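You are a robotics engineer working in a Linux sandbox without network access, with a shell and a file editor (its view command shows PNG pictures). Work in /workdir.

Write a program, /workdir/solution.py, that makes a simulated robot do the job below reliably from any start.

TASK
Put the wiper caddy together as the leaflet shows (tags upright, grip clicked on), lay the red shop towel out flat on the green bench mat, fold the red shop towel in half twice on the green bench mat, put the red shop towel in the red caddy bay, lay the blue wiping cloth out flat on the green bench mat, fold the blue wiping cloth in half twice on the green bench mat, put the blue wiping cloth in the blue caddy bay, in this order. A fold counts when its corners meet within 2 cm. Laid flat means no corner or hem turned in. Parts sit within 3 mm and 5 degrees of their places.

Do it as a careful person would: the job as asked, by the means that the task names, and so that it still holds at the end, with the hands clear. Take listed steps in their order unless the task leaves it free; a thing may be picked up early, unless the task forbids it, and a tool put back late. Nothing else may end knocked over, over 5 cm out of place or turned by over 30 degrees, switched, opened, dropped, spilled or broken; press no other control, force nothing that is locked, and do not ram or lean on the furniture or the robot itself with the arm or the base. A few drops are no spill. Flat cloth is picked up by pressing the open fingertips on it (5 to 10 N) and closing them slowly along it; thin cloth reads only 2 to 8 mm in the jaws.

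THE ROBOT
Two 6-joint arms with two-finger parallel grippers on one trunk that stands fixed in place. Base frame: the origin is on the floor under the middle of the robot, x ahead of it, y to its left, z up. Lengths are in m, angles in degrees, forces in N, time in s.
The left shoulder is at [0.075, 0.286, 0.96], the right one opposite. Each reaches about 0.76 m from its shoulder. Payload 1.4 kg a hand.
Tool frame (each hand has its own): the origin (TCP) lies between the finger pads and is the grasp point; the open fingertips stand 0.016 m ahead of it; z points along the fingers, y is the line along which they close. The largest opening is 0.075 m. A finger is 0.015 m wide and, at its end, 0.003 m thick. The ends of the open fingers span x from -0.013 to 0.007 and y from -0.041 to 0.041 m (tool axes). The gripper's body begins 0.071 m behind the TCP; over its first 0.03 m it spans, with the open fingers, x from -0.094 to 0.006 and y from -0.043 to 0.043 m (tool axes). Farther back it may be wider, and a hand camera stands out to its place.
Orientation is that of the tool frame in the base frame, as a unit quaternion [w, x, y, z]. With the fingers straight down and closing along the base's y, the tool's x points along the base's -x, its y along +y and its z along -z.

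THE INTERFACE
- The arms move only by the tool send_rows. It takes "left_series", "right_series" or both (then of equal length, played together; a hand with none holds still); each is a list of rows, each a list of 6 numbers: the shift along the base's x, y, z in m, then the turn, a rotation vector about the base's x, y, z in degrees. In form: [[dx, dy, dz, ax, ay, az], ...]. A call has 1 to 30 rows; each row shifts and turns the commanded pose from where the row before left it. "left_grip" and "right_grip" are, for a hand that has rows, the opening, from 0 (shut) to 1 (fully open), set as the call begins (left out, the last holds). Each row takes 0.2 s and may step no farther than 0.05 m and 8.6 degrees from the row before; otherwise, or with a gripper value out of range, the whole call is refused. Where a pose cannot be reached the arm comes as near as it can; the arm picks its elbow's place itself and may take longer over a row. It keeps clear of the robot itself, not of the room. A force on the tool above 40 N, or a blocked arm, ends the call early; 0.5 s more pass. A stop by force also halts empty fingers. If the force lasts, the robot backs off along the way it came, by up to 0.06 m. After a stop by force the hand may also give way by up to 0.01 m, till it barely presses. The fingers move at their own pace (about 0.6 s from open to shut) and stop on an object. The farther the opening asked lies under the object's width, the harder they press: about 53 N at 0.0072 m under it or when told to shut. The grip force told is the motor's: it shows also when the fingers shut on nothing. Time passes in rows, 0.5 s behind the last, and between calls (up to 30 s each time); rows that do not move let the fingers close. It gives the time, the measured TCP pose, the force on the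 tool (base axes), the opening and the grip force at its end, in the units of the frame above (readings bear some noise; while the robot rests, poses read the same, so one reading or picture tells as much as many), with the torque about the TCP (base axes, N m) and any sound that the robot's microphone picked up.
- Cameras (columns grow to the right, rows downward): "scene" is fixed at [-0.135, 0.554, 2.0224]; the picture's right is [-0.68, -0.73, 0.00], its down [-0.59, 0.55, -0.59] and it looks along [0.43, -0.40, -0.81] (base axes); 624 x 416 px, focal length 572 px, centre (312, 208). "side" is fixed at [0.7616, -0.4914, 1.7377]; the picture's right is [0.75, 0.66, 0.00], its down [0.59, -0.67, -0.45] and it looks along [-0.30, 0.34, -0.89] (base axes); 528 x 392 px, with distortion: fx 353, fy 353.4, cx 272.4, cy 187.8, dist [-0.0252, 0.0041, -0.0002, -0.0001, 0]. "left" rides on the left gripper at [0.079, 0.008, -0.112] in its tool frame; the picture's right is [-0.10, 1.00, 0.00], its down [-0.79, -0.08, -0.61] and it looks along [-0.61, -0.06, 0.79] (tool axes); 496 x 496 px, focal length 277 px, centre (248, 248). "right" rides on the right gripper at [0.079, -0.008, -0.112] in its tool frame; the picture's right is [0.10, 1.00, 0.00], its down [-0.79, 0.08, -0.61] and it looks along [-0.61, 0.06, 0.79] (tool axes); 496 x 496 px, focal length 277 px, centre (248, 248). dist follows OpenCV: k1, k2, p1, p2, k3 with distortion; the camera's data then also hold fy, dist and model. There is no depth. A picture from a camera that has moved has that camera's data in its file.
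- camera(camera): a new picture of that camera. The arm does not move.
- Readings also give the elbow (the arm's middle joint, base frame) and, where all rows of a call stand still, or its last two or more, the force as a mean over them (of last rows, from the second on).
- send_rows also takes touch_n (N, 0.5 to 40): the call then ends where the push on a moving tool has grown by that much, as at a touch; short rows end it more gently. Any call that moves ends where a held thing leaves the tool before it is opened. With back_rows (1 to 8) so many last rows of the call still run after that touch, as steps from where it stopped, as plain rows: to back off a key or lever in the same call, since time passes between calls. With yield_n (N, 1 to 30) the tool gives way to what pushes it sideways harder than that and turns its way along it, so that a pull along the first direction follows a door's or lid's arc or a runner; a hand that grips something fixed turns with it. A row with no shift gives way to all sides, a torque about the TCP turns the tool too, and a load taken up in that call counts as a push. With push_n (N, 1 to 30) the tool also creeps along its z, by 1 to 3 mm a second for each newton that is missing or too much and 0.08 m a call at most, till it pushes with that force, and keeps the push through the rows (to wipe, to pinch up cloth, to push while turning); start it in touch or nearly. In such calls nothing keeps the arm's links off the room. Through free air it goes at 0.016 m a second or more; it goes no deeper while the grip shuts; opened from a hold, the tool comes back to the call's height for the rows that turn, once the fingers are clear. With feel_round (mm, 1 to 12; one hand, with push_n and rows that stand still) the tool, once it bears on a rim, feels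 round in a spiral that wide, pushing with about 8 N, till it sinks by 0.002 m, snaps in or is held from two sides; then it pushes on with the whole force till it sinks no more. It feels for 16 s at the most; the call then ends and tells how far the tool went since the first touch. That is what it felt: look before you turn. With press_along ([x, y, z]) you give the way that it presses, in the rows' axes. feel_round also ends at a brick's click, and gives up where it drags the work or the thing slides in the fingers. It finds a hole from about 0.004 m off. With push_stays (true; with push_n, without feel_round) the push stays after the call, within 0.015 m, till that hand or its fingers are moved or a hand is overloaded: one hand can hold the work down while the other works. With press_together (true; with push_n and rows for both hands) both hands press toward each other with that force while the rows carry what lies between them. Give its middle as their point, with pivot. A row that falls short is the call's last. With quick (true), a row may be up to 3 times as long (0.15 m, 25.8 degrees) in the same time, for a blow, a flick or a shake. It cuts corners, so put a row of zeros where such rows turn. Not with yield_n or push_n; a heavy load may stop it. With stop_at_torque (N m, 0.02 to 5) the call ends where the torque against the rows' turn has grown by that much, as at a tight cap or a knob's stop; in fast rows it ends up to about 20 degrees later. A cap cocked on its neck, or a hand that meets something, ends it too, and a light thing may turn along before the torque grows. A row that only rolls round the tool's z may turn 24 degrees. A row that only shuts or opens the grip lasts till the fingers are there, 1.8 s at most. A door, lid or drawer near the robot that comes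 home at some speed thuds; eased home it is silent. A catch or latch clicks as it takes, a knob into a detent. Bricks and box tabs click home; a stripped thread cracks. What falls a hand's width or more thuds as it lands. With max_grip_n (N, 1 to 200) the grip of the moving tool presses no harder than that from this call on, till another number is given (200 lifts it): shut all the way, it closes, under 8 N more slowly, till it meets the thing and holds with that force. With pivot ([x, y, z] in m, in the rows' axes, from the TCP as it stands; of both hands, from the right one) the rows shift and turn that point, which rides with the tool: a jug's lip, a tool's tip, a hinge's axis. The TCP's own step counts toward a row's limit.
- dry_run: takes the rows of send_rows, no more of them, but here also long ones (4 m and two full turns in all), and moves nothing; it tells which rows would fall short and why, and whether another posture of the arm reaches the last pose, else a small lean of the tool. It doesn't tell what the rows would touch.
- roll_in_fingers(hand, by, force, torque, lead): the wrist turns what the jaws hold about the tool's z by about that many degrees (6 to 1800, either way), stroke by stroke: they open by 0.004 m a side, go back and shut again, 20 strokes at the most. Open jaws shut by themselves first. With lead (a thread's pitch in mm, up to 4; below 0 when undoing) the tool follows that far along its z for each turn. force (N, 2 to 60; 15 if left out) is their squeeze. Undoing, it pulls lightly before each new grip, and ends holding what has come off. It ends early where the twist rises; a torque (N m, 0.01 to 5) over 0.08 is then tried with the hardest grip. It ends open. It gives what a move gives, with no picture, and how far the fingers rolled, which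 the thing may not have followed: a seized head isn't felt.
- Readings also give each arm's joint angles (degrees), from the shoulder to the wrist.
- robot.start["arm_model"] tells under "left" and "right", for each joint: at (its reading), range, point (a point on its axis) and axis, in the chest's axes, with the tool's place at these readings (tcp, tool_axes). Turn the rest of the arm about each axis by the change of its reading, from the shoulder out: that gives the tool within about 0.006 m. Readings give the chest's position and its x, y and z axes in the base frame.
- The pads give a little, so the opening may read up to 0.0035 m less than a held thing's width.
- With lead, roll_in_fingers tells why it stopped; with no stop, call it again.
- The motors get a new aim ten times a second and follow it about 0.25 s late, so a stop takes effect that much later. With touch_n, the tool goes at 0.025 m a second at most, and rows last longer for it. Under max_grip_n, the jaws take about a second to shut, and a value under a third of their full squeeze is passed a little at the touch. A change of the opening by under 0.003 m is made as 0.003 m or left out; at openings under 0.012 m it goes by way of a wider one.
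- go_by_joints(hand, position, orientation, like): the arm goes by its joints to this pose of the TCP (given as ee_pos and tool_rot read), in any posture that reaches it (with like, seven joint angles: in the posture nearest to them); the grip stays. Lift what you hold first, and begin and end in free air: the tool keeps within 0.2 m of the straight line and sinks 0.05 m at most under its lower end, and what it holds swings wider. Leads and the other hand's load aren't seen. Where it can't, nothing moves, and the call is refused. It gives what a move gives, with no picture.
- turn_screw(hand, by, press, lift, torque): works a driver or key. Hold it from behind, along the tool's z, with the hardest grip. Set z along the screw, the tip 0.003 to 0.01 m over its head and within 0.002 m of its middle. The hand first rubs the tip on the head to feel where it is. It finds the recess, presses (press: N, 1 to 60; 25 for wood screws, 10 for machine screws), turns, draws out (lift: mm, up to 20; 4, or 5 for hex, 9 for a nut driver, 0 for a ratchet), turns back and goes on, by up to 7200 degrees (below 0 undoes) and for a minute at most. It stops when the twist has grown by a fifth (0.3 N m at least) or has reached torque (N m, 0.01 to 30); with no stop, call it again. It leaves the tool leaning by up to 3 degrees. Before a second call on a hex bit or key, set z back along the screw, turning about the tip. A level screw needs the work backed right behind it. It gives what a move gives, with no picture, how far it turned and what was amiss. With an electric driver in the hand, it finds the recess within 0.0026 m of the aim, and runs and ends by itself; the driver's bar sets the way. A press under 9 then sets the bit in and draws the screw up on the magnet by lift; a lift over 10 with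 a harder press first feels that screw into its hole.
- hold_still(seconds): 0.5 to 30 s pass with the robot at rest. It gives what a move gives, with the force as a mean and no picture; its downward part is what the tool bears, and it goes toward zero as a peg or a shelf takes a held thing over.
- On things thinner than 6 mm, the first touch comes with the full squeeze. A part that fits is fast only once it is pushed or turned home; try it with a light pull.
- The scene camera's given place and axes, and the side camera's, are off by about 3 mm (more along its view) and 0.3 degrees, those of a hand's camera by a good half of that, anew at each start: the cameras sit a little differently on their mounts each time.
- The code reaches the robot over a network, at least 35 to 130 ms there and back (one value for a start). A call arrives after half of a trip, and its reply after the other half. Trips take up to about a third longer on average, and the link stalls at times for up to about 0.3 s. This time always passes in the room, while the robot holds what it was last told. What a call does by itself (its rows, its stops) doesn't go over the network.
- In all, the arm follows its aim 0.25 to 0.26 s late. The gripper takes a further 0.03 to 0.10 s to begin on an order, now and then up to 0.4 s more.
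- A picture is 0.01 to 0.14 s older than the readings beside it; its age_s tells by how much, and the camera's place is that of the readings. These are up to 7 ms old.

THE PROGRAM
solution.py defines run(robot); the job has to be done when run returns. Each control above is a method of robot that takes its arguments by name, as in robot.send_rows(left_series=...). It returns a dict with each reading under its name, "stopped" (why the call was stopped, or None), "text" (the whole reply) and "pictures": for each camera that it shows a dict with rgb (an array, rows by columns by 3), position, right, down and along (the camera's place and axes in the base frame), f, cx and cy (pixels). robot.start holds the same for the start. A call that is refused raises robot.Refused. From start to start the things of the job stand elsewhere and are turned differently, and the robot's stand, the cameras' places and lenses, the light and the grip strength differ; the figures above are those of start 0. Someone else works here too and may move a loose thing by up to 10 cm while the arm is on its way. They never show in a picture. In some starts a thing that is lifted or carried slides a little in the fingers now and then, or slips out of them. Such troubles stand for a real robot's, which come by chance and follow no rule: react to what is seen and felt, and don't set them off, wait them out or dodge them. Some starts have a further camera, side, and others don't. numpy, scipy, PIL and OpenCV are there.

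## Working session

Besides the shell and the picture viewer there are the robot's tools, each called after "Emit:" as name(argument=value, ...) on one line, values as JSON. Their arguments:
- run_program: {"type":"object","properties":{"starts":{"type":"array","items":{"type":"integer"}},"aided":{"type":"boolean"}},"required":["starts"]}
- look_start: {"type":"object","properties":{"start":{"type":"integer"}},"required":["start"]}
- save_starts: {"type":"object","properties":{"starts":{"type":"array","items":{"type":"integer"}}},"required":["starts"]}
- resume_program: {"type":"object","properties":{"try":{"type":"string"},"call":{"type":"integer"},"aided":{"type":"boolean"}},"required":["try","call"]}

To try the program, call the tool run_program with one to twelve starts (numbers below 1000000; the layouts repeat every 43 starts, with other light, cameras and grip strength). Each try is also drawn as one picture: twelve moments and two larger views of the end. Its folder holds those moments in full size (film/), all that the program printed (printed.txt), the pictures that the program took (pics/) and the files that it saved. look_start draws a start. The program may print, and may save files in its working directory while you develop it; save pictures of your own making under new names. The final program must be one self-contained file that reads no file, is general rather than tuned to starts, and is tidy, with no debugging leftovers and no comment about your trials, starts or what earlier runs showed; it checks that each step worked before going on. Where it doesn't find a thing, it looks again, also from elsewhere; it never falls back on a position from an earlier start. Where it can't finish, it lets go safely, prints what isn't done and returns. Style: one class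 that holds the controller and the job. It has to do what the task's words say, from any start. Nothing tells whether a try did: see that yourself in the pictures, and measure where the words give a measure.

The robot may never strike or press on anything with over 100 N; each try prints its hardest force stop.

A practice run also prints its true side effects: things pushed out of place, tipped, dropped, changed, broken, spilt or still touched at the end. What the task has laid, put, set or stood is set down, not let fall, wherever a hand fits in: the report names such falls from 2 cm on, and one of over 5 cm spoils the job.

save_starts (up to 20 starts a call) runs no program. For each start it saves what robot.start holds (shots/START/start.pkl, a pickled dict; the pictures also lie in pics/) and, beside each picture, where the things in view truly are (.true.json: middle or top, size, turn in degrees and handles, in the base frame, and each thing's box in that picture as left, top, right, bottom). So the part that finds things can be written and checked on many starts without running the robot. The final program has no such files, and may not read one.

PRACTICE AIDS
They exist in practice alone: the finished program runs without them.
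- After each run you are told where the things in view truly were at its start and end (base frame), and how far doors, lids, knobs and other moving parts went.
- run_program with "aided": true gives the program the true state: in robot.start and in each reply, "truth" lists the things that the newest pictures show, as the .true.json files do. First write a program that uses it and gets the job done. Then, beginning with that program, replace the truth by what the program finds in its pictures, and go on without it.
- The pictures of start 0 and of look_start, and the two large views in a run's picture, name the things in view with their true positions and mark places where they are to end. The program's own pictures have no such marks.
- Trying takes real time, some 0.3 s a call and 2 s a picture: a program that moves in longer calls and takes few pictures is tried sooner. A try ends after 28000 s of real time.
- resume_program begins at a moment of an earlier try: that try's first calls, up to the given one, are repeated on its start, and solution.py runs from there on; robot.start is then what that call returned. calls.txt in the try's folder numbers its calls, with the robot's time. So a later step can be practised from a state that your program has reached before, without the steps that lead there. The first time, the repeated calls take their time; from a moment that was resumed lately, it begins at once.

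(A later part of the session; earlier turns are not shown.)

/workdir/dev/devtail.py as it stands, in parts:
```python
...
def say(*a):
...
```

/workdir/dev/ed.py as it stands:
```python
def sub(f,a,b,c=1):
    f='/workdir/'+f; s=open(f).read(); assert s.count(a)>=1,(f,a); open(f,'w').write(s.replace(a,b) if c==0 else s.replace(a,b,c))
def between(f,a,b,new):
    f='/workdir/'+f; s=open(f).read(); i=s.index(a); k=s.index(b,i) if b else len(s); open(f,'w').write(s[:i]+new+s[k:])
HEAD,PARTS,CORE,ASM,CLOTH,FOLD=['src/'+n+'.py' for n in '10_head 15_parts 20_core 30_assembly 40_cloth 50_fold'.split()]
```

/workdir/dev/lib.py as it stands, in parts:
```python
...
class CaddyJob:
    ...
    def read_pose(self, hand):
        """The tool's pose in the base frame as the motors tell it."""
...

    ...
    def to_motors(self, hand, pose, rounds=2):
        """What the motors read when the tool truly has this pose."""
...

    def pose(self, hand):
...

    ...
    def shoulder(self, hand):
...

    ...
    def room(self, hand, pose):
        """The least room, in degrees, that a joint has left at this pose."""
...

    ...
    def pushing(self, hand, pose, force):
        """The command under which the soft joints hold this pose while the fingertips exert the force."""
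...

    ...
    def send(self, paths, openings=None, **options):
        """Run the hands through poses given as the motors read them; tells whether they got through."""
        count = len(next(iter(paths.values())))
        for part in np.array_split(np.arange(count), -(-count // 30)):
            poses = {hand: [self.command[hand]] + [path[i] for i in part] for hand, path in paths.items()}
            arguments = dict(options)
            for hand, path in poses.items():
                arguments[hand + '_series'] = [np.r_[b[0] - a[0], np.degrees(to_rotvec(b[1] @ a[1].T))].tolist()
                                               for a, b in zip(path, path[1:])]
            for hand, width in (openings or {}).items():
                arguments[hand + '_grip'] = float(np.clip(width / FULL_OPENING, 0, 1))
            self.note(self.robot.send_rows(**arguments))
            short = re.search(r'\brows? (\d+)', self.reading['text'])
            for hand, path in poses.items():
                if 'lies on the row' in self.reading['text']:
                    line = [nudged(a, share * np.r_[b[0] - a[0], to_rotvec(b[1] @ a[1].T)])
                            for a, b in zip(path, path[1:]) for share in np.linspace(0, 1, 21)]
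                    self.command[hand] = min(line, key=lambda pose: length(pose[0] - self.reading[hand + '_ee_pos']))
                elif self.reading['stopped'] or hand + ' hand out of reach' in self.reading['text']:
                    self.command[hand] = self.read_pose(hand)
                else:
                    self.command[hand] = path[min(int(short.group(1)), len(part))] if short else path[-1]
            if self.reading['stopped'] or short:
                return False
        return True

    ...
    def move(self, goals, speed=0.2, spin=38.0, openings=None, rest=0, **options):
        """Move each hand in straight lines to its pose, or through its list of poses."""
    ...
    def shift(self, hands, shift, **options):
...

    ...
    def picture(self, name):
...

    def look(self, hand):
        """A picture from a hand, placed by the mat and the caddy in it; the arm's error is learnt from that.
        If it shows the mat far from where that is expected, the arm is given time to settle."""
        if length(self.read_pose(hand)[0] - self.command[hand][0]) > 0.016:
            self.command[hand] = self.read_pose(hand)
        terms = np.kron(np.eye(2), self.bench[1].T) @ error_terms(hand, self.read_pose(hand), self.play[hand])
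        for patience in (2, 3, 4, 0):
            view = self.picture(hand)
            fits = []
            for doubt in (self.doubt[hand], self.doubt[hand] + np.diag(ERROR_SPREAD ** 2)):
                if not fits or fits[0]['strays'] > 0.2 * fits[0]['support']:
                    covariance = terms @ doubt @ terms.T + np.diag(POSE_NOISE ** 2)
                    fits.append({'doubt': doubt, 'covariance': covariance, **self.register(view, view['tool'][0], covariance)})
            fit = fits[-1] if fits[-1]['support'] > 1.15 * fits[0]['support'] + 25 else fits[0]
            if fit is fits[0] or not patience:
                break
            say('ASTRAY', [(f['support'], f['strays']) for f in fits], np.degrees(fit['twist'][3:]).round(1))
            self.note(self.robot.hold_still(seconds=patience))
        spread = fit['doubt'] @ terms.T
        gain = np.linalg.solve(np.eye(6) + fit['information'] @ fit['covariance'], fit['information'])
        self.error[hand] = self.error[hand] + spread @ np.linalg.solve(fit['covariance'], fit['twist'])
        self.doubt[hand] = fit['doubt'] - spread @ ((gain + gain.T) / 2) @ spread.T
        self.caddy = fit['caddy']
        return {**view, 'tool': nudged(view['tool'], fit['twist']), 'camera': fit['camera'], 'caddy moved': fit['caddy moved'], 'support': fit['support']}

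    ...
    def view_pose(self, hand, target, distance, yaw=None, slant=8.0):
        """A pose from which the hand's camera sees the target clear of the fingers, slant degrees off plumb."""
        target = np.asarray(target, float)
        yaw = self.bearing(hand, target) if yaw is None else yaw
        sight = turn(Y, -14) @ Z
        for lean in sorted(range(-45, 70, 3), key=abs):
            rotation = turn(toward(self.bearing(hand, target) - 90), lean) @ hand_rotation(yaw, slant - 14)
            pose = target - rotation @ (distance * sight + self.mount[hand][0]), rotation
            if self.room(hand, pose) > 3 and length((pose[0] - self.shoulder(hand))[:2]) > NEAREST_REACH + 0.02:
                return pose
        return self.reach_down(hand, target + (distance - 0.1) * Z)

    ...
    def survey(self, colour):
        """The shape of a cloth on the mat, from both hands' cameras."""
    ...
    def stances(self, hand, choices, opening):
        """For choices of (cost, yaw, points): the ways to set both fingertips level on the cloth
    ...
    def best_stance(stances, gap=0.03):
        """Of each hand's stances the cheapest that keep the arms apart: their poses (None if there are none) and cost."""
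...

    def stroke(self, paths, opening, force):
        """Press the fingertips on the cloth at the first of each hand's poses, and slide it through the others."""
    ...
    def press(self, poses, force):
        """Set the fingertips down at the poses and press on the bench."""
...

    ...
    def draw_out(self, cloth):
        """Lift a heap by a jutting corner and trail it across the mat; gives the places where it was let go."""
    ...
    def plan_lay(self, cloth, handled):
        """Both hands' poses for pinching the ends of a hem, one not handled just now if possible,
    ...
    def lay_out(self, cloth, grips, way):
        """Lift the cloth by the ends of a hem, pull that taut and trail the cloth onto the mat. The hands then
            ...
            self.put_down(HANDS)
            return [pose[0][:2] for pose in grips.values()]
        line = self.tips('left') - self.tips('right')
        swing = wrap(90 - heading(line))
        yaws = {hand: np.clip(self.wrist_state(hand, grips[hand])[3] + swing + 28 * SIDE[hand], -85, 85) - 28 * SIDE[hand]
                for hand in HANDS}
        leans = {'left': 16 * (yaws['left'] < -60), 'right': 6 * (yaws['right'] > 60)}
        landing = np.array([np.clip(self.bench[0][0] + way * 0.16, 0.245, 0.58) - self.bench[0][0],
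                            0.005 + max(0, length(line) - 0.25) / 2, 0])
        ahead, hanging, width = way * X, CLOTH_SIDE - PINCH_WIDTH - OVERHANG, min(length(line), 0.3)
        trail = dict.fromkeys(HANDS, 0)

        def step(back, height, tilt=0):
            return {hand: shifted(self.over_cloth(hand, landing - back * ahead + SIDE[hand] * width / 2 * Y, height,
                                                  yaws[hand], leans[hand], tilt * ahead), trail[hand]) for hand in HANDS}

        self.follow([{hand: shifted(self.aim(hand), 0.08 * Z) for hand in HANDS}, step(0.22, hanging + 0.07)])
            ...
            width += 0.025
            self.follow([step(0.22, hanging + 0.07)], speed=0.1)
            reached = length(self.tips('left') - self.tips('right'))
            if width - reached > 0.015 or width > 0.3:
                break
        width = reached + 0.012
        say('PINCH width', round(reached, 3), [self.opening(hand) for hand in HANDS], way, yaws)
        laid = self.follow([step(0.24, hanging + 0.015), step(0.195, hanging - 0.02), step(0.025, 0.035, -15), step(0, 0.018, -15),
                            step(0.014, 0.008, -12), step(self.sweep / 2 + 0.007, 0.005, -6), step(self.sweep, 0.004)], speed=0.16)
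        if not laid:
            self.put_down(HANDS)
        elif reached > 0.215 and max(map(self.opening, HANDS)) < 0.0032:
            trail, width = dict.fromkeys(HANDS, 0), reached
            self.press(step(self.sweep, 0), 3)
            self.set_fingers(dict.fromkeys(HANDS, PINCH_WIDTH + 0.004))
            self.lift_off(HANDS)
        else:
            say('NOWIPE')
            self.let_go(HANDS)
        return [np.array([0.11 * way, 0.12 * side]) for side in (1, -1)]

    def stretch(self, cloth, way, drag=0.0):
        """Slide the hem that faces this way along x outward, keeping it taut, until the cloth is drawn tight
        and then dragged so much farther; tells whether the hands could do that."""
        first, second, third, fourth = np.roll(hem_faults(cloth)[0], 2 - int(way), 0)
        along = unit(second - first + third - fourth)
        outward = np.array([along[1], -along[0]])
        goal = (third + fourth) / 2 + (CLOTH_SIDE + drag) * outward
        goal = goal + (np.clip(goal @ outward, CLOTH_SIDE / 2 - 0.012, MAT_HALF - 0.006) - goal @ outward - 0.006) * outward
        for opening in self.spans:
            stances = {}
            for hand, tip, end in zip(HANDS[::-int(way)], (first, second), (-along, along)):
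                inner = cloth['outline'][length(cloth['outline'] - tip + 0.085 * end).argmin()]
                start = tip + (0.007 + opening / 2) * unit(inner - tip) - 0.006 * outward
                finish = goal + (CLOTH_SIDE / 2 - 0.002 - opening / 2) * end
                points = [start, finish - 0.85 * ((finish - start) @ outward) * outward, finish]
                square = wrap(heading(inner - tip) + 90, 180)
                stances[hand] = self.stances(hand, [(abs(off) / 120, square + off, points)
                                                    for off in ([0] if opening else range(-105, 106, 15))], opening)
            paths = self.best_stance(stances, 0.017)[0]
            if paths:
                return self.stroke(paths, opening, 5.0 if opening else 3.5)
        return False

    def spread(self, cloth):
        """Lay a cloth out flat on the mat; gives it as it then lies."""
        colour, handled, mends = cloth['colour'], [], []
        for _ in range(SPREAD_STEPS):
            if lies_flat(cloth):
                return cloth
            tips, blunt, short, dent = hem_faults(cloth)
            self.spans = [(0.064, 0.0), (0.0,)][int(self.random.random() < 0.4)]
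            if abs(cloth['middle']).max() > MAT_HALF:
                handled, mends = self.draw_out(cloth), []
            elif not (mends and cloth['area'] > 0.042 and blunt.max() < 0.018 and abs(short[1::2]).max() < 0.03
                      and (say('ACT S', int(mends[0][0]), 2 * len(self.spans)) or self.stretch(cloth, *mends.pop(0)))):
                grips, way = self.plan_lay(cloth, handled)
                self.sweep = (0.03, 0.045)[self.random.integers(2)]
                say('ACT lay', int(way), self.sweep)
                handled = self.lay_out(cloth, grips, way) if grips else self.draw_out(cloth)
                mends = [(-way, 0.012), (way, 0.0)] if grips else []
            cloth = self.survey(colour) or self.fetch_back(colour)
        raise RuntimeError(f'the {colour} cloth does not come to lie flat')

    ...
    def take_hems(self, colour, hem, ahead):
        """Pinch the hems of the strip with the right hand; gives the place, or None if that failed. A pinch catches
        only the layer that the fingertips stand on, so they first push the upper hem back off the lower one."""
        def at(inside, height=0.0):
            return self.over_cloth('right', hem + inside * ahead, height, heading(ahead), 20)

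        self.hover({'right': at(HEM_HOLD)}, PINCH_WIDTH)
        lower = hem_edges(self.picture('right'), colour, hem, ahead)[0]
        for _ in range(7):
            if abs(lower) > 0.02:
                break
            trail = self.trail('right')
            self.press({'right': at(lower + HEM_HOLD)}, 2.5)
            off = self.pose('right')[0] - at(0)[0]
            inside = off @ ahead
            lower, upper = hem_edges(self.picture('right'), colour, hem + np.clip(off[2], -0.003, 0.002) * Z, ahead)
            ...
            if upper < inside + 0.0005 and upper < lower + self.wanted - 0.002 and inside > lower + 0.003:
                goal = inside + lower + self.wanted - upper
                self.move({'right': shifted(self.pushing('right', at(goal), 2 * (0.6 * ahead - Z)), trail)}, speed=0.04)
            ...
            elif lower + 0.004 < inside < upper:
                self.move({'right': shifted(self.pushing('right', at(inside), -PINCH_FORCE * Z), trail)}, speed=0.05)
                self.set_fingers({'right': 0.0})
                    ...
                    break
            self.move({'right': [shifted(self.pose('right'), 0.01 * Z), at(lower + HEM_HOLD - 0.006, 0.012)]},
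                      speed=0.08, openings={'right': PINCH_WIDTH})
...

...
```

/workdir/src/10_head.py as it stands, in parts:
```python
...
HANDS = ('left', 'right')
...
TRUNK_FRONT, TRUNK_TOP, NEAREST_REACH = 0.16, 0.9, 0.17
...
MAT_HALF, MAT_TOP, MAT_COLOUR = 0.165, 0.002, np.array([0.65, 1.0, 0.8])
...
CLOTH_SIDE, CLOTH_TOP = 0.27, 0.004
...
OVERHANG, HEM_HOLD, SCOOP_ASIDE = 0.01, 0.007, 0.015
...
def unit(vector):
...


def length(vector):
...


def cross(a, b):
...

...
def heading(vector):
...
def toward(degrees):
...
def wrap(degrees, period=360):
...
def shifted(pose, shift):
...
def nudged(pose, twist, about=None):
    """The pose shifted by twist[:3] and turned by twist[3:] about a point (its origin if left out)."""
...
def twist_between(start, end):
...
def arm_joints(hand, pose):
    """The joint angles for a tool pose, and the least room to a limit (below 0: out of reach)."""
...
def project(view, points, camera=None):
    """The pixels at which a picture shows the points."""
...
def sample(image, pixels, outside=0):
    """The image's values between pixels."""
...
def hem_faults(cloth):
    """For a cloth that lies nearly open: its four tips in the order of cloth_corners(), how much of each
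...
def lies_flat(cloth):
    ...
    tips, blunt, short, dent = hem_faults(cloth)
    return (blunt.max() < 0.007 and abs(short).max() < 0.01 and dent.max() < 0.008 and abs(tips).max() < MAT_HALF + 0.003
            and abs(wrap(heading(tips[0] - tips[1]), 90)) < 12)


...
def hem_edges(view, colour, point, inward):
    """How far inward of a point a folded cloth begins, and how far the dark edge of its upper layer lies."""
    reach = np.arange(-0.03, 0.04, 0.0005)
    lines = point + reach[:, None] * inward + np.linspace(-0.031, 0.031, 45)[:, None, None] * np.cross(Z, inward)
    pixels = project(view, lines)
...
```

```bash
cd /workdir; cat > /tmp/e.py <<'E'
from ed import *
sub(CORE,'''                elif self.reading['stopped'] or hand + ' hand out of reach' in self.reading['text']:
                    self.command[hand] = self.read_pose(hand)
                else:
                    self.command[hand] = path[min(int(short.group(1)), len(part))] if short else path[-1]
''','''                elif self.reading['stopped']:
                    self.command[hand] = self.read_pose(hand)
                else:
                    self.command[hand] = path[min(int(short.group(1)), len(part))] if short else path[-1]
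                    lack = re.search(hand + r' hand out of reach.*?short by ([\\d.]+) m and ([\\d.]+) deg', self.reading['text'])
                    if lack:
                        way = twist_between(self.command[hand], self.read_pose(hand)).reshape(2, 3)
                        share = np.minimum(1, np.array(lack.groups(), float) * [1, np.pi / 180] / (length(way) + 1e-9))
                        self.command[hand] = nudged(self.command[hand], (way * share[:, None]).ravel())
''')
sub(CORE,'''        if length(self.read_pose(hand)[0] - self.command[hand][0]) > 0.016:
            self.command[hand] = self.read_pose(hand)
        terms =''','''        terms =''')
sub(CORE,'''        spread = fit['doubt'] @ terms.T
''','''        if fit is fits[0] and length(self.read_pose(hand)[0] - self.command[hand][0]) > 0.016:
            self.command[hand] = self.read_pose(hand)
        spread = fit['doubt'] @ terms.T
''')
sub(CORE,'''            if self.room(hand, pose) > 3 and length((pose[0] - self.shoulder(hand))[:2]) > NEAREST_REACH + 0.02:
                return pose''','''            joints, room = arm_joints(hand, self.to_motors(hand, pose, 1))
            if room > 0.05 and joints[2] > STEADY_ELBOW and length((pose[0] - self.shoulder(hand))[:2]) > NEAREST_REACH + 0.02:
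                return pose''')
between(HEAD,'    lines = point + reach[:, None] * inward',None,'''    lines = point + reach[:, None] * inward + np.linspace(-0.011, 0.011, 15)[:, None, None] * np.cross(Z, inward)
    cloth, light = (sample(image.astype(np.float32), project(view, lines)).reshape(3, 5, -1).mean(1)
                    for image in (view[colour], np.log(view['image'].max(2) + 10)))
    lower = reach[(cloth > 0.5).argmax(1)]
    dark = cv2.morphologyEx(light, cv2.MORPH_BLACKHAT, np.ones((1, 9))) * (reach > lower[:, None] + 0.003)
    upper = np.where(dark.max(1) > 0.08, reach[dark.argmax(1)], lower)
    say('PINCH edges', (lower * 1000).round(1), (upper * 1000).round(1), dark.max(1).round(2))
    return np.median(lower), np.median(upper)
''')
between(FOLD,"        lower = hem_edges(self.picture('right'), colour, hem, ahead)[0]","                self.move({'right': shifted(self.pushing('right', at(inside), -PINCH",'''        aim = hem_edges(self.picture('right'), colour, hem, ahead)[0] + HEM_HOLD + 0.0015
        for _ in range(9):
            if abs(aim) > 0.03:
                break
            trail = self.trail('right')
            self.press({'right': at(aim)}, 2.5)
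            off = self.pose('right')[0] - at(0)[0]
            inside = off @ ahead
            lower, upper = hem_edges(self.picture('right'), colour, hem + np.clip(off[2], -0.003, 0.002) * Z, ahead)
            depth, step = inside - lower, upper - lower
            say('PINCH probe', *(np.round(np.array([depth, step, lower, off[2], off[1], aim]) * 1000, 1)))
            if step < HEM_STEP - 0.003 and depth < step + 0.004:
                aim += step + 0.006 - depth
            elif step < HEM_STEP - 0.003:
                goal = inside + HEM_STEP + 0.001 - step
                self.move({'right': shifted(self.pushing('right', at(goal), 2 * (0.6 * ahead - Z)), trail)}, speed=0.04)
                lack = (at(goal)[0] - self.pose('right')[0]) @ ahead
                if lack > 0.0025:
                    self.shift(['right'], lack * ahead, speed=0.04)
                say('PINCH push', round(lack * 1000, 1), round((at(goal)[0] - self.pose('right')[0]) @ ahead * 1000, 1))
                aim = min(aim, lower + HEM_HOLD + 0.005)
            elif not HEM_HOLD - 0.0018 < depth < step - 0.0015:
                aim += 0.7 * (HEM_HOLD - depth)
            else:
''')
sub(FOLD,"at(lower + HEM_HOLD - 0.006, 0.012)]}","at(aim - 0.006, 0.012)]}")
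sub(FOLD,'''        along = unit(second - first + third - fourth)
        outward = np.array([along[1], -along[0]])
        goal = (third + fourth) / 2 + (CLOTH_SIDE + drag) * outward
        goal = goal + (np.clip(goal @ outward, CLOTH_SIDE / 2 - 0.012, MAT_HALF - 0.006) - goal @ outward - 0.006) * outward
        for opening in self.spans:''','''        sides = [second - first, third - second, fourth - third, first - fourth]
        turned = np.mean([wrap(heading(side), 90) for side in sides])
        outward, along = way * toward(turned / 2)[:2], way * toward(turned / 2 + 90)[:2]
        goal = way * np.clip(way * ((third + fourth) / 2 + (CLOTH_SIDE + drag) * outward),
                             [CLOTH_SIDE / 2 - 0.012, -0.016], [MAT_HALF - 0.006, 0.016]) - 0.006 * outward
        for opening in (0.064, 0.0):''')
sub(FOLD,"step(self.sweep / 2 + 0.007, 0.005, -6), step(self.sweep, 0.004)]","step(0.022, 0.005, -6), step(0.03, 0.004)]")
sub(FOLD,"step(self.sweep, 0)","step(0.03, 0)")
sub(FOLD,"0.005 + max(0, length(line) - 0.25) / 2, 0])","max(0, length(line) - 0.24) / 2, 0])")
sub(FOLD,'''    def spread(self, cloth):''','''    def pull_apart(self, cloth):
        """Slide the ends of the shorter side hem apart until it is tight; tells whether the hands could do that."""
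        tips, _, short, _ = hem_faults(cloth)
        tips = tips[:2] if short[0] > short[2] else tips[2:]
        along = unit(tips[1] - tips[0])
        inside = 0.012 * np.array([-along[1], along[0]])
        middle = np.clip(tips.mean(0), [-0.015, -1], [0.015, 1])
        routes = [[tip + inside - 0.006 * end, middle + inside + (CLOTH_SIDE / 2 - 0.004) * end]
                  for tip, end in zip(tips, (-along, along))]
        paths = min((self.best_stance({hand: self.stances(hand, [(abs(yaw) / 150, yaw, route) for yaw in range(-120, 121, 20)], 0.0)
                                       for hand, route in zip(hands, routes)}, 0.017)
                     for hands in (HANDS, HANDS[::-1])), key=lambda choice: choice[1])[0]
        return paths is not None and self.stroke(paths, 0.0, 3.5)

    def spread(self, cloth):''')
between(FOLD,"            self.spans = ","            cloth = self.survey(colour) or self.fetch_back",'''            whole = cloth['area'] > 0.042 and blunt.max() < 0.018 and abs(short[1::2]).max() < 0.03
            if abs(cloth['middle']).max() > MAT_HALF:
                handled, way = self.draw_out(cloth), 0
            elif whole and way and self.smooth(cloth, way, strokes):
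                strokes += 1
            else:
                grips, way = self.plan_lay(cloth, handled)
                say('ACT lay', int(way))
                handled, strokes = self.lay_out(cloth, grips, way) if grips else self.draw_out(cloth), 0
''')
sub(FOLD,"colour, handled, mends = cloth['colour'], [], []","colour, handled, way, strokes = cloth['colour'], [], 0, 0")
sub(FOLD,'''    def spread(self, cloth):''','''    def smooth(self, cloth, way, strokes):
        """The next stroke for a cloth that was laid down by the hem that faces this way; tells whether one was made."""
        short = hem_faults(cloth)[2]
        if strokes == 0:
            say('ACT S', int(-way), 4)
            return self.stretch(cloth, -way, 0.012)
        if strokes < 3 and short[::2].max() > 0.01 and self.random.random() < 0.7:
            say('ACT S', 0, 9)
            return self.pull_apart(cloth)
        return strokes == 1 and (say('ACT S', int(way), 4) or self.stretch(cloth, way))

    def spread(self, cloth):''')
sub(HEAD,"blunt.max() < 0.007 and abs(short).max() < 0.01 and dent.max() < 0.008 and abs(tips).max() < MAT_HALF + 0.003","blunt.max() < 0.007 and abs(short).max() < 0.01 and dent.max() < 0.009 and abs(tips).max() < MAT_HALF + 0.006")
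E
cd dev; PYTHONPATH=. python3 /tmp/e.py; cd ..; sed -n '1,/^def /p' src/10_head.py; cat src/15_parts.py
```

```text
"""Assemble the wiper caddy, then spread, fold and stow the two cloths.

Places are in metres in the bench frame: its origin is on the bench top under
the middle of the green mat, x runs away from the robot, y to its left, z up.
A pose is a pair (position, rotation matrix).
"""
import itertools
import re

import cv2
import numpy as np
from scipy.ndimage import gaussian_filter1d, maximum_filter1d
from scipy.optimize import least_squares, minimize
from scipy.spatial.transform import Rotation

HANDS = ('left', 'right')
SIDE = {'left': 1, 'right': -1}
OTHER = {'left': 'right', 'right': 'left'}
X, Y, Z = np.eye(3)

# The robot.
FINGERS_DOWN = np.diag([-1.0, 1.0, -1.0])
ARM_FOOT = np.array([0.06, 0.3, 0.96])
SHOULDER_OFFSET, UPPER_ARM, WRIST_LINK = 0.02, 0.264, 0.074
FOREARM = np.array([0.245, 0.0, 0.06])
WRIST_TO_TCP = np.array([0.044, 0.0, 0.1663])
TOOL_IN_WRIST = np.array([[0.0, 0.0, 1.0], [0.0, 1.0, 0.0], [-1.0, 0.0, 0.0]])
JOINT_RANGE = np.radians([[-148, 173], [-88, 118], [30, 175], [-88, 88], [2, 178], [-118, 118]])
JOINT_STIFFNESS = np.array([80.0, 80.0, 80.0, 10.0, 10.0, 10.0])
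TRUNK_FRONT, TRUNK_TOP, NEAREST_REACH = 0.16, 0.9, 0.17
FULL_OPENING = 0.075
FINGERTIP = 0.016
# Balls (x, y, z in the tool frame, radius) that cover the fingers, the gripper and its camera.
HAND_BALLS = np.array([[-0.003, 0, 0.0, 0.018], [-0.02, 0, -0.03, 0.03], [-0.02, 0.025, -0.065, 0.03],
                       [-0.02, -0.025, -0.065, 0.03], [-0.072, 0.025, -0.065, 0.03], [-0.072, -0.025, -0.065, 0.03],
                       [-0.048, 0, -0.11, 0.036], [-0.048, 0, -0.16, 0.036], [0.03, 0, -0.118, 0.014],
                       [0.077, 0, -0.118, 0.018]])
FINGER_OUTLINE = np.array([[0.004, 0, 0.018], [0.004, 0.003, 0.018], [0.003, 0.029, -0.056], [0.003, 0.029, -0.07],
                           [0.003, 0, -0.07], [-0.05, 0, -0.028], [-0.095, 0, -0.045]])
BODY_OUTLINE = np.array([[0.003, 0, -0.052], [0.003, 0.05, -0.052], [0.0, 0.05, -0.11], [0.0, 0, -0.11]])
# Spread of the terms that make up an arm's pose error, as error_terms() orders them.
ERROR_SPREAD = np.r_[[0.03] * 6, [0.01] * 3, [0.012] * 2, [0.0025] * 3, 0.0023, [0.0005] * 5,
                     [0.012] * 3, [0.003] * 12, [0.0005] * 3]
POSE_NOISE = np.r_[[0.0007] * 3, [0.0015] * 3]

# The bench, the mat, the caddy and the leaflet.
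BENCH_HEIGHT = 0.74
MAT_HALF, MAT_TOP, MAT_COLOUR = 0.165, 0.002, np.array([0.65, 1.0, 0.8])
PATCH_HALF, PATCH_TOP = np.array([0.06, 0.065]), 0.005
BAY_X = {'red': -0.0972, 'blue': 0.0972}
CADDY_HALF, CADDY_TOP = np.array([0.193, 0.1]), 0.05
CADDY_WALLS = [((0, 0.0985, 0), (0.386, 0.003, 0.05)), ((0, -0.0985, 0), (0.386, 0.003, 0.05)),
               ((0.1915, 0, 0), (0.003, 0.2, 0.05)), ((-0.1915, 0, 0), (0.003, 0.2, 0.05))]
LEAFLET_SIZE, LEAFLET_LEAN = (0.02, 0.42, 0.306), 30

# The caddy's parts: their sizes, how high their feet are in their stands, and how much of them a stand hides.
PART_SIZE = {'divider': (0.192, 0.005, 0.084), 'grip': (0.09, 0.024, 0.026),
             'red tag': (0.06, 0.004, 0.07), 'blue tag': (0.06, 0.004, 0.07)}
PART_FOOT = {'divider': 0.006, 'grip': 0.001, 'red tag': 0.006, 'blue tag': 0.006}
STAND_DEPTH = 0.02
# Where their feet belong in the caddy's frame (place and yaw), and how high above that they begin to go in.
PART_SEAT = {'divider': ((0, 0, 0.004), 90), 'grip': ((0, 0, 0.074), 90),
             'red tag': ((-0.0997, 0.1028, 0.004), 0), 'blue tag': ((0.0997, 0.1028, 0.004), 0)}
PART_MOUTH = {'divider': 0.046, 'grip': 0.014, 'red tag': 0.032, 'blue tag': 0.032}
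PART_MATCH = 0.36
CARRY_HEIGHT = 0.19

# The cloths, and the part of the bench that is mapped to find them.
CLOTH_SIDE, CLOTH_TOP = 0.27, 0.004
FOLDED_SIZE = CLOTH_SIDE / np.array([(1, 1), (2, 1), (2, 2)])
PINCH_WIDTH, PINCH_FORCE = 0.036, 7.0
OVERHANG, HEM_HOLD, SCOOP_ASIDE = 0.01, 0.007, 0.015
SPREAD_STEPS, FOLD_ROUNDS = 50, 6
MAP_LOW, MAP_HIGH, MAP_STEP = np.array([-0.3, -0.46]), np.array([0.38, 0.6]), 0.0015


# ---------------------------------------------------------------- geometry

def unit(vector):


# ---------------------------------------------------------------- the caddy's parts

def prism(outline, half_depth):
    return np.vstack([np.add(outline, half_depth), np.subtract(outline, half_depth)])


def part_pieces(name, hidden=0.0):
    """The prisms by whose outlines a part is known, without what its lowest stretch hides.
    A part's frame has its origin under the part's middle and x along it."""
    if name == 'divider':
        return [prism([(x0, 0, z0), (x1, 0, z1)], 0.0025 * Y) for x0, z0, x1, z1 in
                ((-0.035, 0.084, 0.035, 0.084), (-0.096, 0.046, -0.05, 0.07), (0.05, 0.07, 0.096, 0.046))]
    if name == 'grip':
        half = np.array([(0, 0.008, 0), (0, 0.012, 0.0205), (0, 0.008, 0.026)])
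        return [prism(np.r_[half, half[::-1] * [1, -1, 1]], 0.045 * X)]
    return [prism([(-0.03, 0, hidden), (0.03, 0, hidden), (0.03, 0, 0.07), (-0.03, 0, 0.07)], 0.002 * Y)]


def part_tone(name, view):
    """An image in which the part stands out from what is around it by about 1."""
    if name not in view:
        r, g, b = np.moveaxis(cv2.GaussianBlur(view['image'], (0, 0), 0.8) + 25, 2, 0)
        view[name] = {'divider': 4 * np.log(g), 'grip': -1.5 * np.log(np.max([r, g, b], 0)),
                      'red tag': 1.4 * np.log(r / g), 'blue tag': 1.4 * np.log(b / r)}[name]
    return view[name]


def outline_match(name, pieces, views, poses, reach):
    """For many poses (an array of positions, one of rotations): how well the views show the part's outline there."""
    total, seen = 0, 0.15
    for view in views:
        tone, clear = part_tone(name, view), view['clear'].astype(np.float32)
        contrasts, shown, weights = [], [], []
        for piece in pieces:
            corners = project(view, poses[0][:, None] + piece @ poses[1].transpose(0, 2, 1))
            rings = np.arange(len(piece)).reshape(2, -1)
            first = corners[:, np.r_[rings.ravel(), rings[0]]]
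            along = corners[:, np.r_[np.roll(rings, 1, 1).ravel(), rings[1]]] - first
            normal = unit(along[..., ::-1] * [1, -1])
            beside = normal @ corners.transpose(0, 2, 1) - (normal * first).sum(-1, keepdims=True)
            outward = (beside.max(-1) < 0.01) * 1.0 - (beside.min(-1) > -0.01)
            points = first + along * np.linspace(0.1, 0.9, 5)[:, None, None, None]
            step = reach * outward[..., None] * normal
            contrasts.append(np.tanh(sample(tone, points - step) - sample(tone, points + step)))
            shown.append(sample(clear, points + 2 * step) * sample(clear, points - 2 * step))
            weights.append(np.sqrt(length(along)) * abs(outward))
        weights = np.hstack(weights)
        weights = np.dstack(shown) * weights / (5 * weights.sum(1, keepdims=True) + 1e-9)
        total, seen = total + (np.dstack(contrasts) * weights).sum((0, 2)), seen + weights.sum((0, 2))
    return total / seen


def fit_part(name, pieces, views, pose, spread):
    """The pose near the given one that matches the views best, and the match. The spread tells how
    far it may be off, as shifts along and turns about the part's own axes."""
    random = np.random.default_rng(0)
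    middle, covariance = np.zeros(6), np.diag(np.square(spread))
    for reach in np.r_[np.linspace(3, 1.5, 6), [1.5] * 4]:
        twists = random.multivariate_normal(middle, covariance, 200, check_valid='ignore')
        poses = carried(pose, twists[:, :3]), pose[1] @ Rotation.from_rotvec(twists[:, 3:]).as_matrix()
        match = outline_match(name, pieces, views, poses, reach)
        best = np.argsort(0.002 * ((twists / np.maximum(spread, 1e-5)) ** 2).sum(1) - match)[:20]
        middle, covariance = twists[best].mean(0), np.cov(twists[best].T) + 0.15 * covariance
    return compose(pose, (middle[:3], from_rotvec(middle[3:]))), match[best].mean()


def fit_standing_part(name, views, pose):
    pieces = part_pieces(name, STAND_DEPTH)
    return fit_part(name, pieces, views, pose, [0.003, 0.003, 0, 0, 0, 0.006 / PART_SIZE[name][0]])


def search_part(name, views, places):
    """The pose, upright at one of the places, at which the views show the part best, and the match."""
    pieces = part_pieces(name, STAND_DEPTH)
    inner = np.vstack([0.6 * piece + 0.4 * piece.mean(0) for piece in pieces])
    widest = np.ones([15 if name == 'divider' else 81] * 2, np.uint8)
    lacks = [view['clear'] * (1 - np.tanh(cv2.dilate(cv2.morphologyEx(part_tone(name, view), cv2.MORPH_TOPHAT, widest), disc(2))))
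             for view in views]

    def promise(points):
        lack = np.max([sample(image, project(view, points)) for view, image in zip(views, lacks)], 0)
        return (1 - lack) * np.any([sample(view['clear'], project(view, points)) for view in views], 0)

    places = places[np.argsort(-promise(places + pieces[0].mean(0)))[:2500]]
    leads = []
    for yaw in np.arange(0, 180, 0.7 / PART_SIZE[name][0]):
        likely = places[np.argsort(-promise(places[:, None] + inner @ turn(Z, -yaw)).mean(1))[:400]]
        match = outline_match(name, pieces, views, (likely, turn(Z, yaw)[None]), 2.5)
        leads.append((match.max(), (likely[match.argmax()], turn(Z, yaw))))
    leads.sort(key=lambda lead: -lead[0])
    return max((fit_standing_part(name, views, pose) for _, pose in leads[:4]), key=lambda fit: fit[1])


def search_leaflet(views):
    """The pose of the leaflet, which leans back beyond the mat: the middle of its lower edge, with z up along it."""
    _, width, height = LEAFLET_SIZE
    sheet = [prism([(0, -width / 2, 0), (0, width / 2, 0), (0, width / 2, height), (0, -width / 2, height)], 0.001 * X)]
    places = level_grid((0.17, -0.25), (0.42, 0.25), 0.008, 0.001).reshape(-1, 3)
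    rotations = [turn(Z, yaw) @ turn(Y, LEAFLET_LEAN) for yaw in range(-24, 25, 2)]
    match = np.array([outline_match('divider', sheet, views, (places, rotation[None]), 4.0) for rotation in rotations])
    rotation, place = np.unravel_index(match.argmax(), match.shape)
    return places[place], rotations[rotation]
```

```bash
cd /workdir; cat src/30_assembly.py; grep -E '^def ' src/10_head.py | cut -c5- | tr '\n' ' '
```

```text
    # ------------------------------------------------------------ finding and taking the parts

    def gap_to_things(self, hand, pose, opening, but=None):
        """The least distance from a hand to the caddy and the parts, and from all but its fingers to the bench."""
        centres, radii = (values[6:] for values in self.balls(hand, pose))
        jaws = jaw_points(pose, opening)
        boxes = [(compose(self.caddy, (np.array(foot), np.eye(3))), size) for foot, size in CADDY_WALLS]
        boxes += [(self.leaflet, LEAFLET_SIZE)] + [(place, PART_SIZE[name]) for name, place in self.parts.items() if name != but]
        return min((centres[:, 2] - radii).min(),
                   *(min(box_gap(jaws, *box).min(), (box_gap(centres, *box) - radii).min()) for box in boxes))

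    def fly(self, goals, height=0.15, **options):
        """Move the hands to their poses over the top of everything on the bench."""
        return self.move({hand: [(at_height(position, max(position[2], height)), rotation)
                                 for position, rotation in (self.aim(hand), goal)] + [goal]
                          for hand, goal in goals.items()}, **options)

    def find_part(self, name):
        """Search the bench for a part, and make sure of it from close by; gives the close views."""
        places = level_grid((-0.18, -0.66), (0.45, 0.2), 0.004, PART_FOOT[name]).reshape(-1, 3)
        places = places[(abs(carried(inverse(self.caddy), places)[:, :2]) - CADDY_HALF).max(1) > 0.01]
        for attempt in range(4):
            if attempt or not self.overview:
                self.overview = []
                for target, yaw in (((0.2, -0.08, 0), 20), ((0.25, -0.35, 0), -5), ((0.15, -0.48, 0), -45), ((-0.04, -0.5, 0), -75)):
                    self.fly({'right': self.view_pose('right', target, 0.4, yaw + 12 * attempt, 26)}, openings={'right': 0.0})
                    self.overview.append(self.look('right'))
            place = search_part(name, self.overview, places)[0]
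            views = self.inspect_part(name, place)
            if views:
                return views
            if attempt:
                places = places[length(places - place[0]) > 0.03]
        raise RuntimeError(f'the {name} is not to be found standing on the bench')

    def inspect_part(self, name, place):
        """Fix a part's pose from two close views; gives them, or None if the part is not there."""
        views = []
        top = carried(place, PART_SIZE[name][2] * Z)
        for off in (-45, 15):
            self.fly({'right': self.view_pose('right', top, 0.24, self.bearing('right', top) + off, 28)}, openings={'right': 0.03})
            views.append(self.look('right'))
        near = level_grid(place[0] - 0.012, place[0] + 0.012, 0.003, PART_FOOT[name]).reshape(-1, 3)
        place, match = search_part(name, views, near)
        say('INSPECT', name, match, place[0], heading(place[1][:, 0]))
        if match < PART_MATCH:
            return None
        self.parts[name] = place
        return views

    def plan_grasp(self, name):
        """The right hand's most upright pose, and its opening, for taking a part across its thickness."""
        place, size = self.parts[name], PART_SIZE[name]
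        if name == 'grip':
            choices = itertools.product(range(-24, 65, 4), range(-32, 33, 4), (0, 15, -15, 30, -30, 42, -42, 54, -54),
                                        (0, 0.015, 0.028), (0.021, 0.016, 0.01))
        else:
            choices = itertools.product(range(-24, 67, 3), [0], range(-15, 16, 5), (0, 0.008, 0.015), (0.48 * size[2], 0.027))
        choices = sorted(choices, key=lambda c: np.hypot(c[0], 1.5 * c[1]) + abs(c[2]) + 700 * c[3] - 2500 * c[4])
        for (lean, roll, skew, nearer, overlap), way in itertools.product(choices, (0, 180)):
            rotation = turn(Z, way + skew) @ turn(X, roll) @ hand_rotation(0, lean)
            tips = at_height(0.006 * rotation[:, 2] - nearer * toward(way), size[2] - overlap)
            pose = compose(place, (tips - FINGERTIP * rotation[:, 2], rotation))
            if arm_joints('right', compose(self.bench, pose))[1] < -0.12:
                continue
            path = [pose, shifted(pose, 0.03 * Z), shifted(pose, -0.02 * pose[1][:, 2])]
            if min(self.room('right', p) for p in path) > 3:
                opening = next((width for width in np.arange(size[1] + 0.015, FULL_OPENING, 0.004)
                                if box_gap(jaw_points(pose, width), place, size).min() > 0.003), None)
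                if (opening and jaw_points(pose, opening)[:, 2].min() > 0.003
                        and all(self.gap_to_things('right', p, opening, name) > 0.003 for p in path)):
                    say('GRASP', name, lean, roll, skew, nearer, overlap, way, round(opening, 3))
                    return pose, opening
        raise RuntimeError(f'the {name} is out of reach')

    def holds_part(self, name):
        return -0.0036 < self.opening('right') - PART_SIZE[name][1] < 0.006

    def take_part(self, name, views, wary):
        """Grasp a part and lift it clear; gives its pose in the right hand, or None if that failed.
        When wary, the hand stays off unless its last look shows the part still there."""
        grasp, opening = self.plan_grasp(name)
        back = -grasp[1][:, 2]
        self.fly({'right': shifted(grasp, 0.02 * back + 0.035 * Z)}, openings={'right': opening}, max_grip_n=200)
        views = views + [self.look('right')]
        planned = self.parts[name]
        say('LAST', fit_standing_part(name, views[-1:], planned)[1])
        if wary and fit_standing_part(name, views[-1:], planned)[1] < PART_MATCH / 2:
            return None
        place = fit_standing_part(name, views, planned)[0]
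        grasp = compose(place, compose(inverse(planned), grasp))
        self.move({'right': shifted(grasp, 0.02 * back + 0.012 * Z)}, speed=0.06)
        self.move_on({'right': grasp}, speed=0.04)
        held = compose(inverse(self.pose('right')), place)
        self.set_fingers({'right': 0.0})
        self.report(name)
        if self.holds_part(name) and abs(held[1][1, 0]) < 0.35:
            if self.shift(['right'], 0.035 * Z, speed=0.05) and self.holds_part(name):
                del self.parts[name]
                return held
        self.set_fingers({'right': self.opening('right') + 0.015})
        self.shift(['right'], 0.02 * back + 0.03 * Z, speed=0.08)
        return None

    def set_on_mat(self, name, held):
        """Set the part in the right hand down on the mat, where it can be taken from straight above."""
        place = np.array([-0.01, -0.04, MAT_TOP]), turn(Z, heading((self.aim('right')[1] @ held[1])[:, 0]))
        pose = compose(place, inverse(held))
        if self.fly({'right': shifted(pose, 0.012 * Z)}) or self.holds_part(name):
            self.move_on({'right': shifted(pose, -0.002 * Z)}, speed=0.03)
            self.set_fingers({'right': PART_SIZE[name][1] + 0.014})
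            self.shift(['right'], -0.04 * pose[1][:, 2], speed=0.08)
        self.parts[name] = place

    # ------------------------------------------------------------ putting the caddy together

    def seat_of(self, name):
        """Where a part belongs."""
        position, yaw = PART_SEAT[name]
        return compose(self.caddy, (np.array(position), turn(Z, yaw)))

    def held_for(self, place, held):
        """How the hand holds a part, counted that way round in which it best reaches a place with it."""
        across = np.sign(held[1][1, 1]) * Y
        held = held[0] * [1, 0, 1], from_rotvec(np.cross(held[1][:, 1], across)) @ held[1]
        return max((compose(held, (np.zeros(3), turn(Z, way))) for way in (0, 180)),
                   key=lambda held: self.room('right', compose(place, inverse(held))))

    def show_part(self, name, held):
        """Hold a part over the mat, and give its pose in the hand as both hands' cameras show it."""
        place = np.array([0.04, -0.07, 0.025]), np.eye(3)
        held = self.held_for(place, held)
        self.fly({'right': compose(place, inverse(held)), 'left': self.view_pose('left', place[0], 0.36, -70, 50)}, CARRY_HEIGHT)
        views = [self.look(hand) for hand in HANDS]
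        self.park('left')
        tool = views[1]['tool']
        slides = [compose(tool, compose((np.array([x, 0, z]), turn(Y, angle)), held)) for angle in range(-75, 76, 5)
                  for x in np.arange(-0.018, 0.019, 0.003) for z in np.arange(-0.012, 0.031, 0.003)]
        slid = slides[outline_match(name, part_pieces(name), views, [np.array(values) for values in zip(*slides)], 3.0).argmax()]
        fits = [fit_part(name, part_pieces(name), views, pose, np.array([0.003, 0.001, 0.003, 0.01, 0.04, 0.01]))
                for pose in (compose(tool, held), slid)]
        say('INHAND', name, [round(float(f[1]), 2) for f in fits], *[((compose(inverse(compose(tool, held)), f[0])[0] * 1000).round(1), np.degrees(to_rotvec(compose(tool, held)[1].T @ f[0][1])).round(1)) for f in fits])
        place, match = fits[int(fits[1][1] > fits[0][1] + 0.04)]
        return compose(inverse(tool), place) if match > PART_MATCH - 0.1 else held

    def fit_in(self, name, held):
        """Carry the part in the right hand to its seat and put it in; tells whether it went in."""
        held = self.held_for(self.seat_of(name), held)
        corner, mouth = PART_SIZE[name][0] / 2 * X, PART_MOUTH[name]

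        def tool(along, aside, height, rise=0.0):
            tilt = from_rotvec(rise / PART_SIZE[name][0] * Y)
            return compose(compose(self.seat_of(name), (corner + [along, aside, height] - tilt @ corner, tilt)), inverse(held))

        def offset():
            return carried(inverse(self.seat_of(name)), compose(self.pose('right'), held)[0])

        def down_to(height):
            off = offset()
            return self.holds_part(name) and off[2] < height and abs(off[1]) < 0.0045 and abs(off[0]) < 0.0065

        self.fly({'right': tool(0, 0, mouth + 0.025)}, CARRY_HEIGHT)
        if not self.holds_part(name):
            return False
        self.parts[name] = compose(self.pose('right'), held)
        moved = self.look('right')['caddy moved']
        del self.parts[name]
        if moved:
            return False
        self.report(name, held)
        if name == 'grip':
            self.move({'right': tool(0, 0, mouth + 0.01)}, speed=0.05)
            self.move_on({'right': tool(0, 0, mouth + 0.003)}, speed=0.03)
            self.report(name, held)
            self.move_on({'right': tool(0, 0, mouth - 0.009)}, speed=0.03)
            self.report(name, held)
            rim = offset()[2]
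            for along in (0, 0.0025, -0.0025, 0.005, -0.005):
                if not down_to(mouth - 0.005) and self.holds_part(name):
                    self.move({'right': [tool(along, 0.003, rim + 0.003), tool(along, 0.003, rim - 0.003),
                                         tool(along, -0.006, rim - 0.005), tool(along, 0.001, rim - 0.012)]}, speed=0.02)
                    self.report(name, held)
            went_in = down_to(mouth - 0.005) and self.push_home(shifted(self.pose('right'), -offset()[2] * Z))
            self.report(name, held)
        else:
            lead, wall = (0.0035, 0.0) if name == 'divider' else (0.006, 0.005)
            self.move({'right': tool(-lead, wall, mouth + 0.011, 0.012)}, speed=0.05)
            self.move_on({'right': tool(-lead, wall, mouth + 0.005, 0.012)}, speed=0.03)
            self.report(name, held)
            self.move_on({'right': [tool(-lead, -wall, mouth + 0.005, 0.012), tool(-lead, -wall, mouth - 0.006, 0.012),
                                    tool(0.005, -wall, mouth - 0.006, 0.012), tool(0.004, -wall, mouth - 0.008),
                                    tool(0, 0, mouth - 0.014)]}, speed=0.02, spin=8)
            self.report(name, held)
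            lowest = next((h for h in np.arange(-0.003, mouth - 0.014, 0.002)
                           if self.gap_to_things('right', tool(0, 0, h), 0.01) > 0.001), mouth - 0.014)
            went_in = down_to(mouth - 0.007) and self.move({'right': tool(0, 0, lowest)}, speed=0.03) and down_to(max(lowest, 0) + 0.007)
            self.report(name, held)
        if not went_in:
            self.move({'right': tool(0, 0, mouth + 0.02)}, speed=0.04)
        return went_in

    def push_home(self, pose):
        """Push straight down from a pose, ever harder, until a click is heard; tells whether it was."""
        for force in (14, 22, 30):
            self.move({'right': self.pushing('right', pose, -force * Z)}, speed=0.04, rest=1)
            clicked = bool(re.search(r'heard:.*(snap|click)', self.reading['text']))
            if clicked or self.reading['stopped']:
                break
        self.move({'right': pose}, speed=0.08)
        return clicked

    def off_seat(self, name):
        """How far a part is seen to be from its seat, as a twist in the seat's axes; None if it is not seen there."""
        seat, views = self.seat_of(name), []
        top = carried(seat, PART_SIZE[name][2] * Z)
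        for yaw, slant in ((65, 55), (95, 50)) if 'tag' in name else ((-35, 35), (35, 35)):
            self.fly({'right': self.view_pose('right', top, 0.24, yaw, slant)}, openings={'right': 0.03})
            views.append(self.look('right'))
        place, match = fit_part(name, part_pieces(name, 0.05), views, self.seat_of(name), np.array([0.002, 0.001, 0.005, 0.01, 0.05, 0.01]))
        off = compose(inverse(self.seat_of(name)), place)
        say('SEAT', name, round(match, 2), (off[0] * 1000).round(1), np.degrees(to_rotvec(off[1])).round(1))
        return np.r_[off[0], to_rotvec(off[1])] if match > PART_MATCH - 0.1 else None

    def assemble(self, name):
        views = self.find_part(name)
        for attempt in range(7):
            held = self.take_part(name, views, attempt % 2 == 0)
            if held and (name != 'grip' or self.pose('right')[1][2, 2] < -0.998):
                self.mark('taken')
                for again in range(4):
                    if self.fit_in(name, held):
                        self.set_fingers({'right': PART_SIZE[name][1] + 0.012})
                        self.shift(['right'], 0.05 * Z, speed=0.08)
                        self.parts[name] = self.seat_of(name)
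                        return self.off_seat(name)
                    if not self.holds_part(name):
                        raise RuntimeError('DROPPED ' + name)
                    self.find_caddy()
                    held = self.show_part(name, held)
            if held:
                self.set_on_mat(name, held)
            views = self.inspect_part(name, self.parts.pop(name))
            if not views:
                self.overview = []
                views = self.find_part(name)
unit(vector): length(vector): cross(a, b): turn(axis, degrees): from_rotvec(vector): to_rotvec(rotation): heading(vector): toward(degrees): wrap(degrees, period=360): at_height(point, z): shifted(pose, shift): compose(outer, inner): inverse(pose): carried(pose, points): nudged(pose, twist, about=None): twist_between(start, end): hand_rotation(yaw, lean=0.0, lean_heading=None): tipped(tilt): swing_and_yaw(rotation): bay_floor(caddy, colour): jacobian(function, x): arm_joints(hand, pose): arm_axes(hand, q): arm_balls(hand, pose): ball_gap(a, b): jaw_points(pose, opening): box_corners(foot, size): box_gap(points, foot, size): error_terms(hand, pose, play): project(view, points, camera=None): rays(view, pixels, camera=None): on_plane(view, pixels, z, camera=None): sample(image, pixels, outside=0): disc(radius): colour_masks(rgb): white_balance(rgb): outline_points(view, mask, spacing=3): rectangle_misfit(view, pixels, camera, place, half): robust_fit(misfit, covariance, scales): covered(view, bodies): hidden_pixels(view, opening, balls): level_grid(low, high, step, z): cloth_shape(colour, views): on_map(image, points): pinch_spot(cloth, target, yaw, width): even_loop(points): fit_line(points): outline_corners(outline): corner_merit(corner): likely_hems(cloth): cloth_corners(cloth): rectangle_faults(cloth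, depth, width): hem_faults(cloth): lies_flat(cloth): lies_folded(cloth, folds, slack): hem_edges(view, colour, point, inward): 
```

```bash
cd /workdir; grep -n -B14 -A2 'MARK dropped' runs/045_start49/dev.txt | grep -v look | cut -c1-200; grep -h -E 'INSPECT' runs/045_start54/dev.txt | cut -c1-100; grep -h -E 'GRASP' runs/045_*/dev.txt | awk '{if ($2=="grip") print "g",$3,$4,$5; else if ($2=="divider") print "d",$3; else print "t",$4}' | tr '\n' ','; grep -l -i -E 'left the tool|leaves' runs/0{22,45}_*/dev.txt
```

```text
119-REPORT 108 grip true [-1. -0.  2.] yaw 0 tilt 2 caddy [0. 0.] belief [-0.1 -1.1  9.9] [-0.6 -0.9  0.2]
120-109 fit_in 5r 2s t=168 | r [37.2, -303.5, 124.0] e[-2.7, 1.8, -4.5] F[0.2, 0.0, -0.1] op 23.0/54  
121-110 fly 14r 4s t=172 | r [-81.5, -249.3, 320.0] e[-0.3, 1.2, -1.7] F[0.1, 0.1, -0.7] op 23.0/55  
124-113 fly 20r 7s t=178 | r [40.0, -70.3, 48.5] e[-0.1, -0.2, 2.8] F[-2.3, -2.0, 0.8] op 0.0/40 | l [-19.0, 65.1, 214.3] e[-1.3, 1.0, 0.9] F[-1.2, 0.4, -0.5] op 75.1/0  STOP stopped in row 20 (right 
125-    >> ['heard: thud', 'stopped in row 20 (right hand): the held thing left the tool; the commanded pose is now the measured one']
128-116 park 15r 3s t=182 | l [-167.7, 438.9, 250.0] e[-0.2, -0.8, 0.0] F[1.1, -0.1, 0.8] op 75.1/0  
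129-INHAND grip [0.32, 0.55] (array([-1.8, -0.3,  0.6]), array([-0.6, -1. , -0.5])) (array([ -1.3,  -0.6, -24.3]), array([-0. , -2.3, -0.9]))
130-117 fly 17r 4s t=187 | r [39.9, -309.1, 159.4] e[-0.4, -0.8, 1.9] F[-0.3, 0.2, 0.6] op 0.0/40  
131-ERR DROPPED grip
132-REPORT 118 grip true [234.   1. -72.] yaw 88 tilt 0 caddy [0. 0.]
133:### MARK dropped call 118 real 348 sim 186.6
134-119 fly 19r 4s t=191 | r [-74.8, -90.9, 286.2] e[-0.8, -0.2, 0.7] F[-0.6, 0.1, 0.2] op 0.0/39  
INSPECT divider 0.21726725799967816 [ 0.2944 -0.0219  0.006 ] 87.75484826084454
INSPECT divider 0.24846591600939583 [-0.0369 -0.5092  0.006 ] 178.23627732128577
INSPECT divider 0.19413782714508487 [0.3351 0.0625 0.006 ] -2.86408225585368
INSPECT divider 0.21543728034529747 [ 0.3456 -0.19    0.006 ] 0.7214993636669723
d 0,g 44 -12 -54,g 52 0 0,g 0 0 0,t 3,t 42,d 0,g 56 12 54,g 52 8 0,g 0 0 0,t -3,t 39,d 0,g 40 -8 0,g 0 0 0,t 3,t 30,d 0,g -4 28 0,g 0 0 0,t 6,t 63,d 0,g 0 -28 0,g -8 -16 0,g 0 0 0,t 6,t 27,d 0,g 0 -20 0,g 0 0 0,t 0,t 39,d 0,g -8 8 0,g 0 0 0,d 0,g 20 -8 0,g 0 0 0,t 6,t 45,d 0,g 12 -8 0,g 0 0 0,t 0,t 27,d 0,g 24 4 0,g 0 0 0,t 0,t 45,d 0,g 32 0 0,g 0 0 0,t 3,t 30,runs/022_start1/dev.txt
runs/022_start11/dev.txt
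runs/045_start49/dev.txt
runs/045_start50/dev.txt
```

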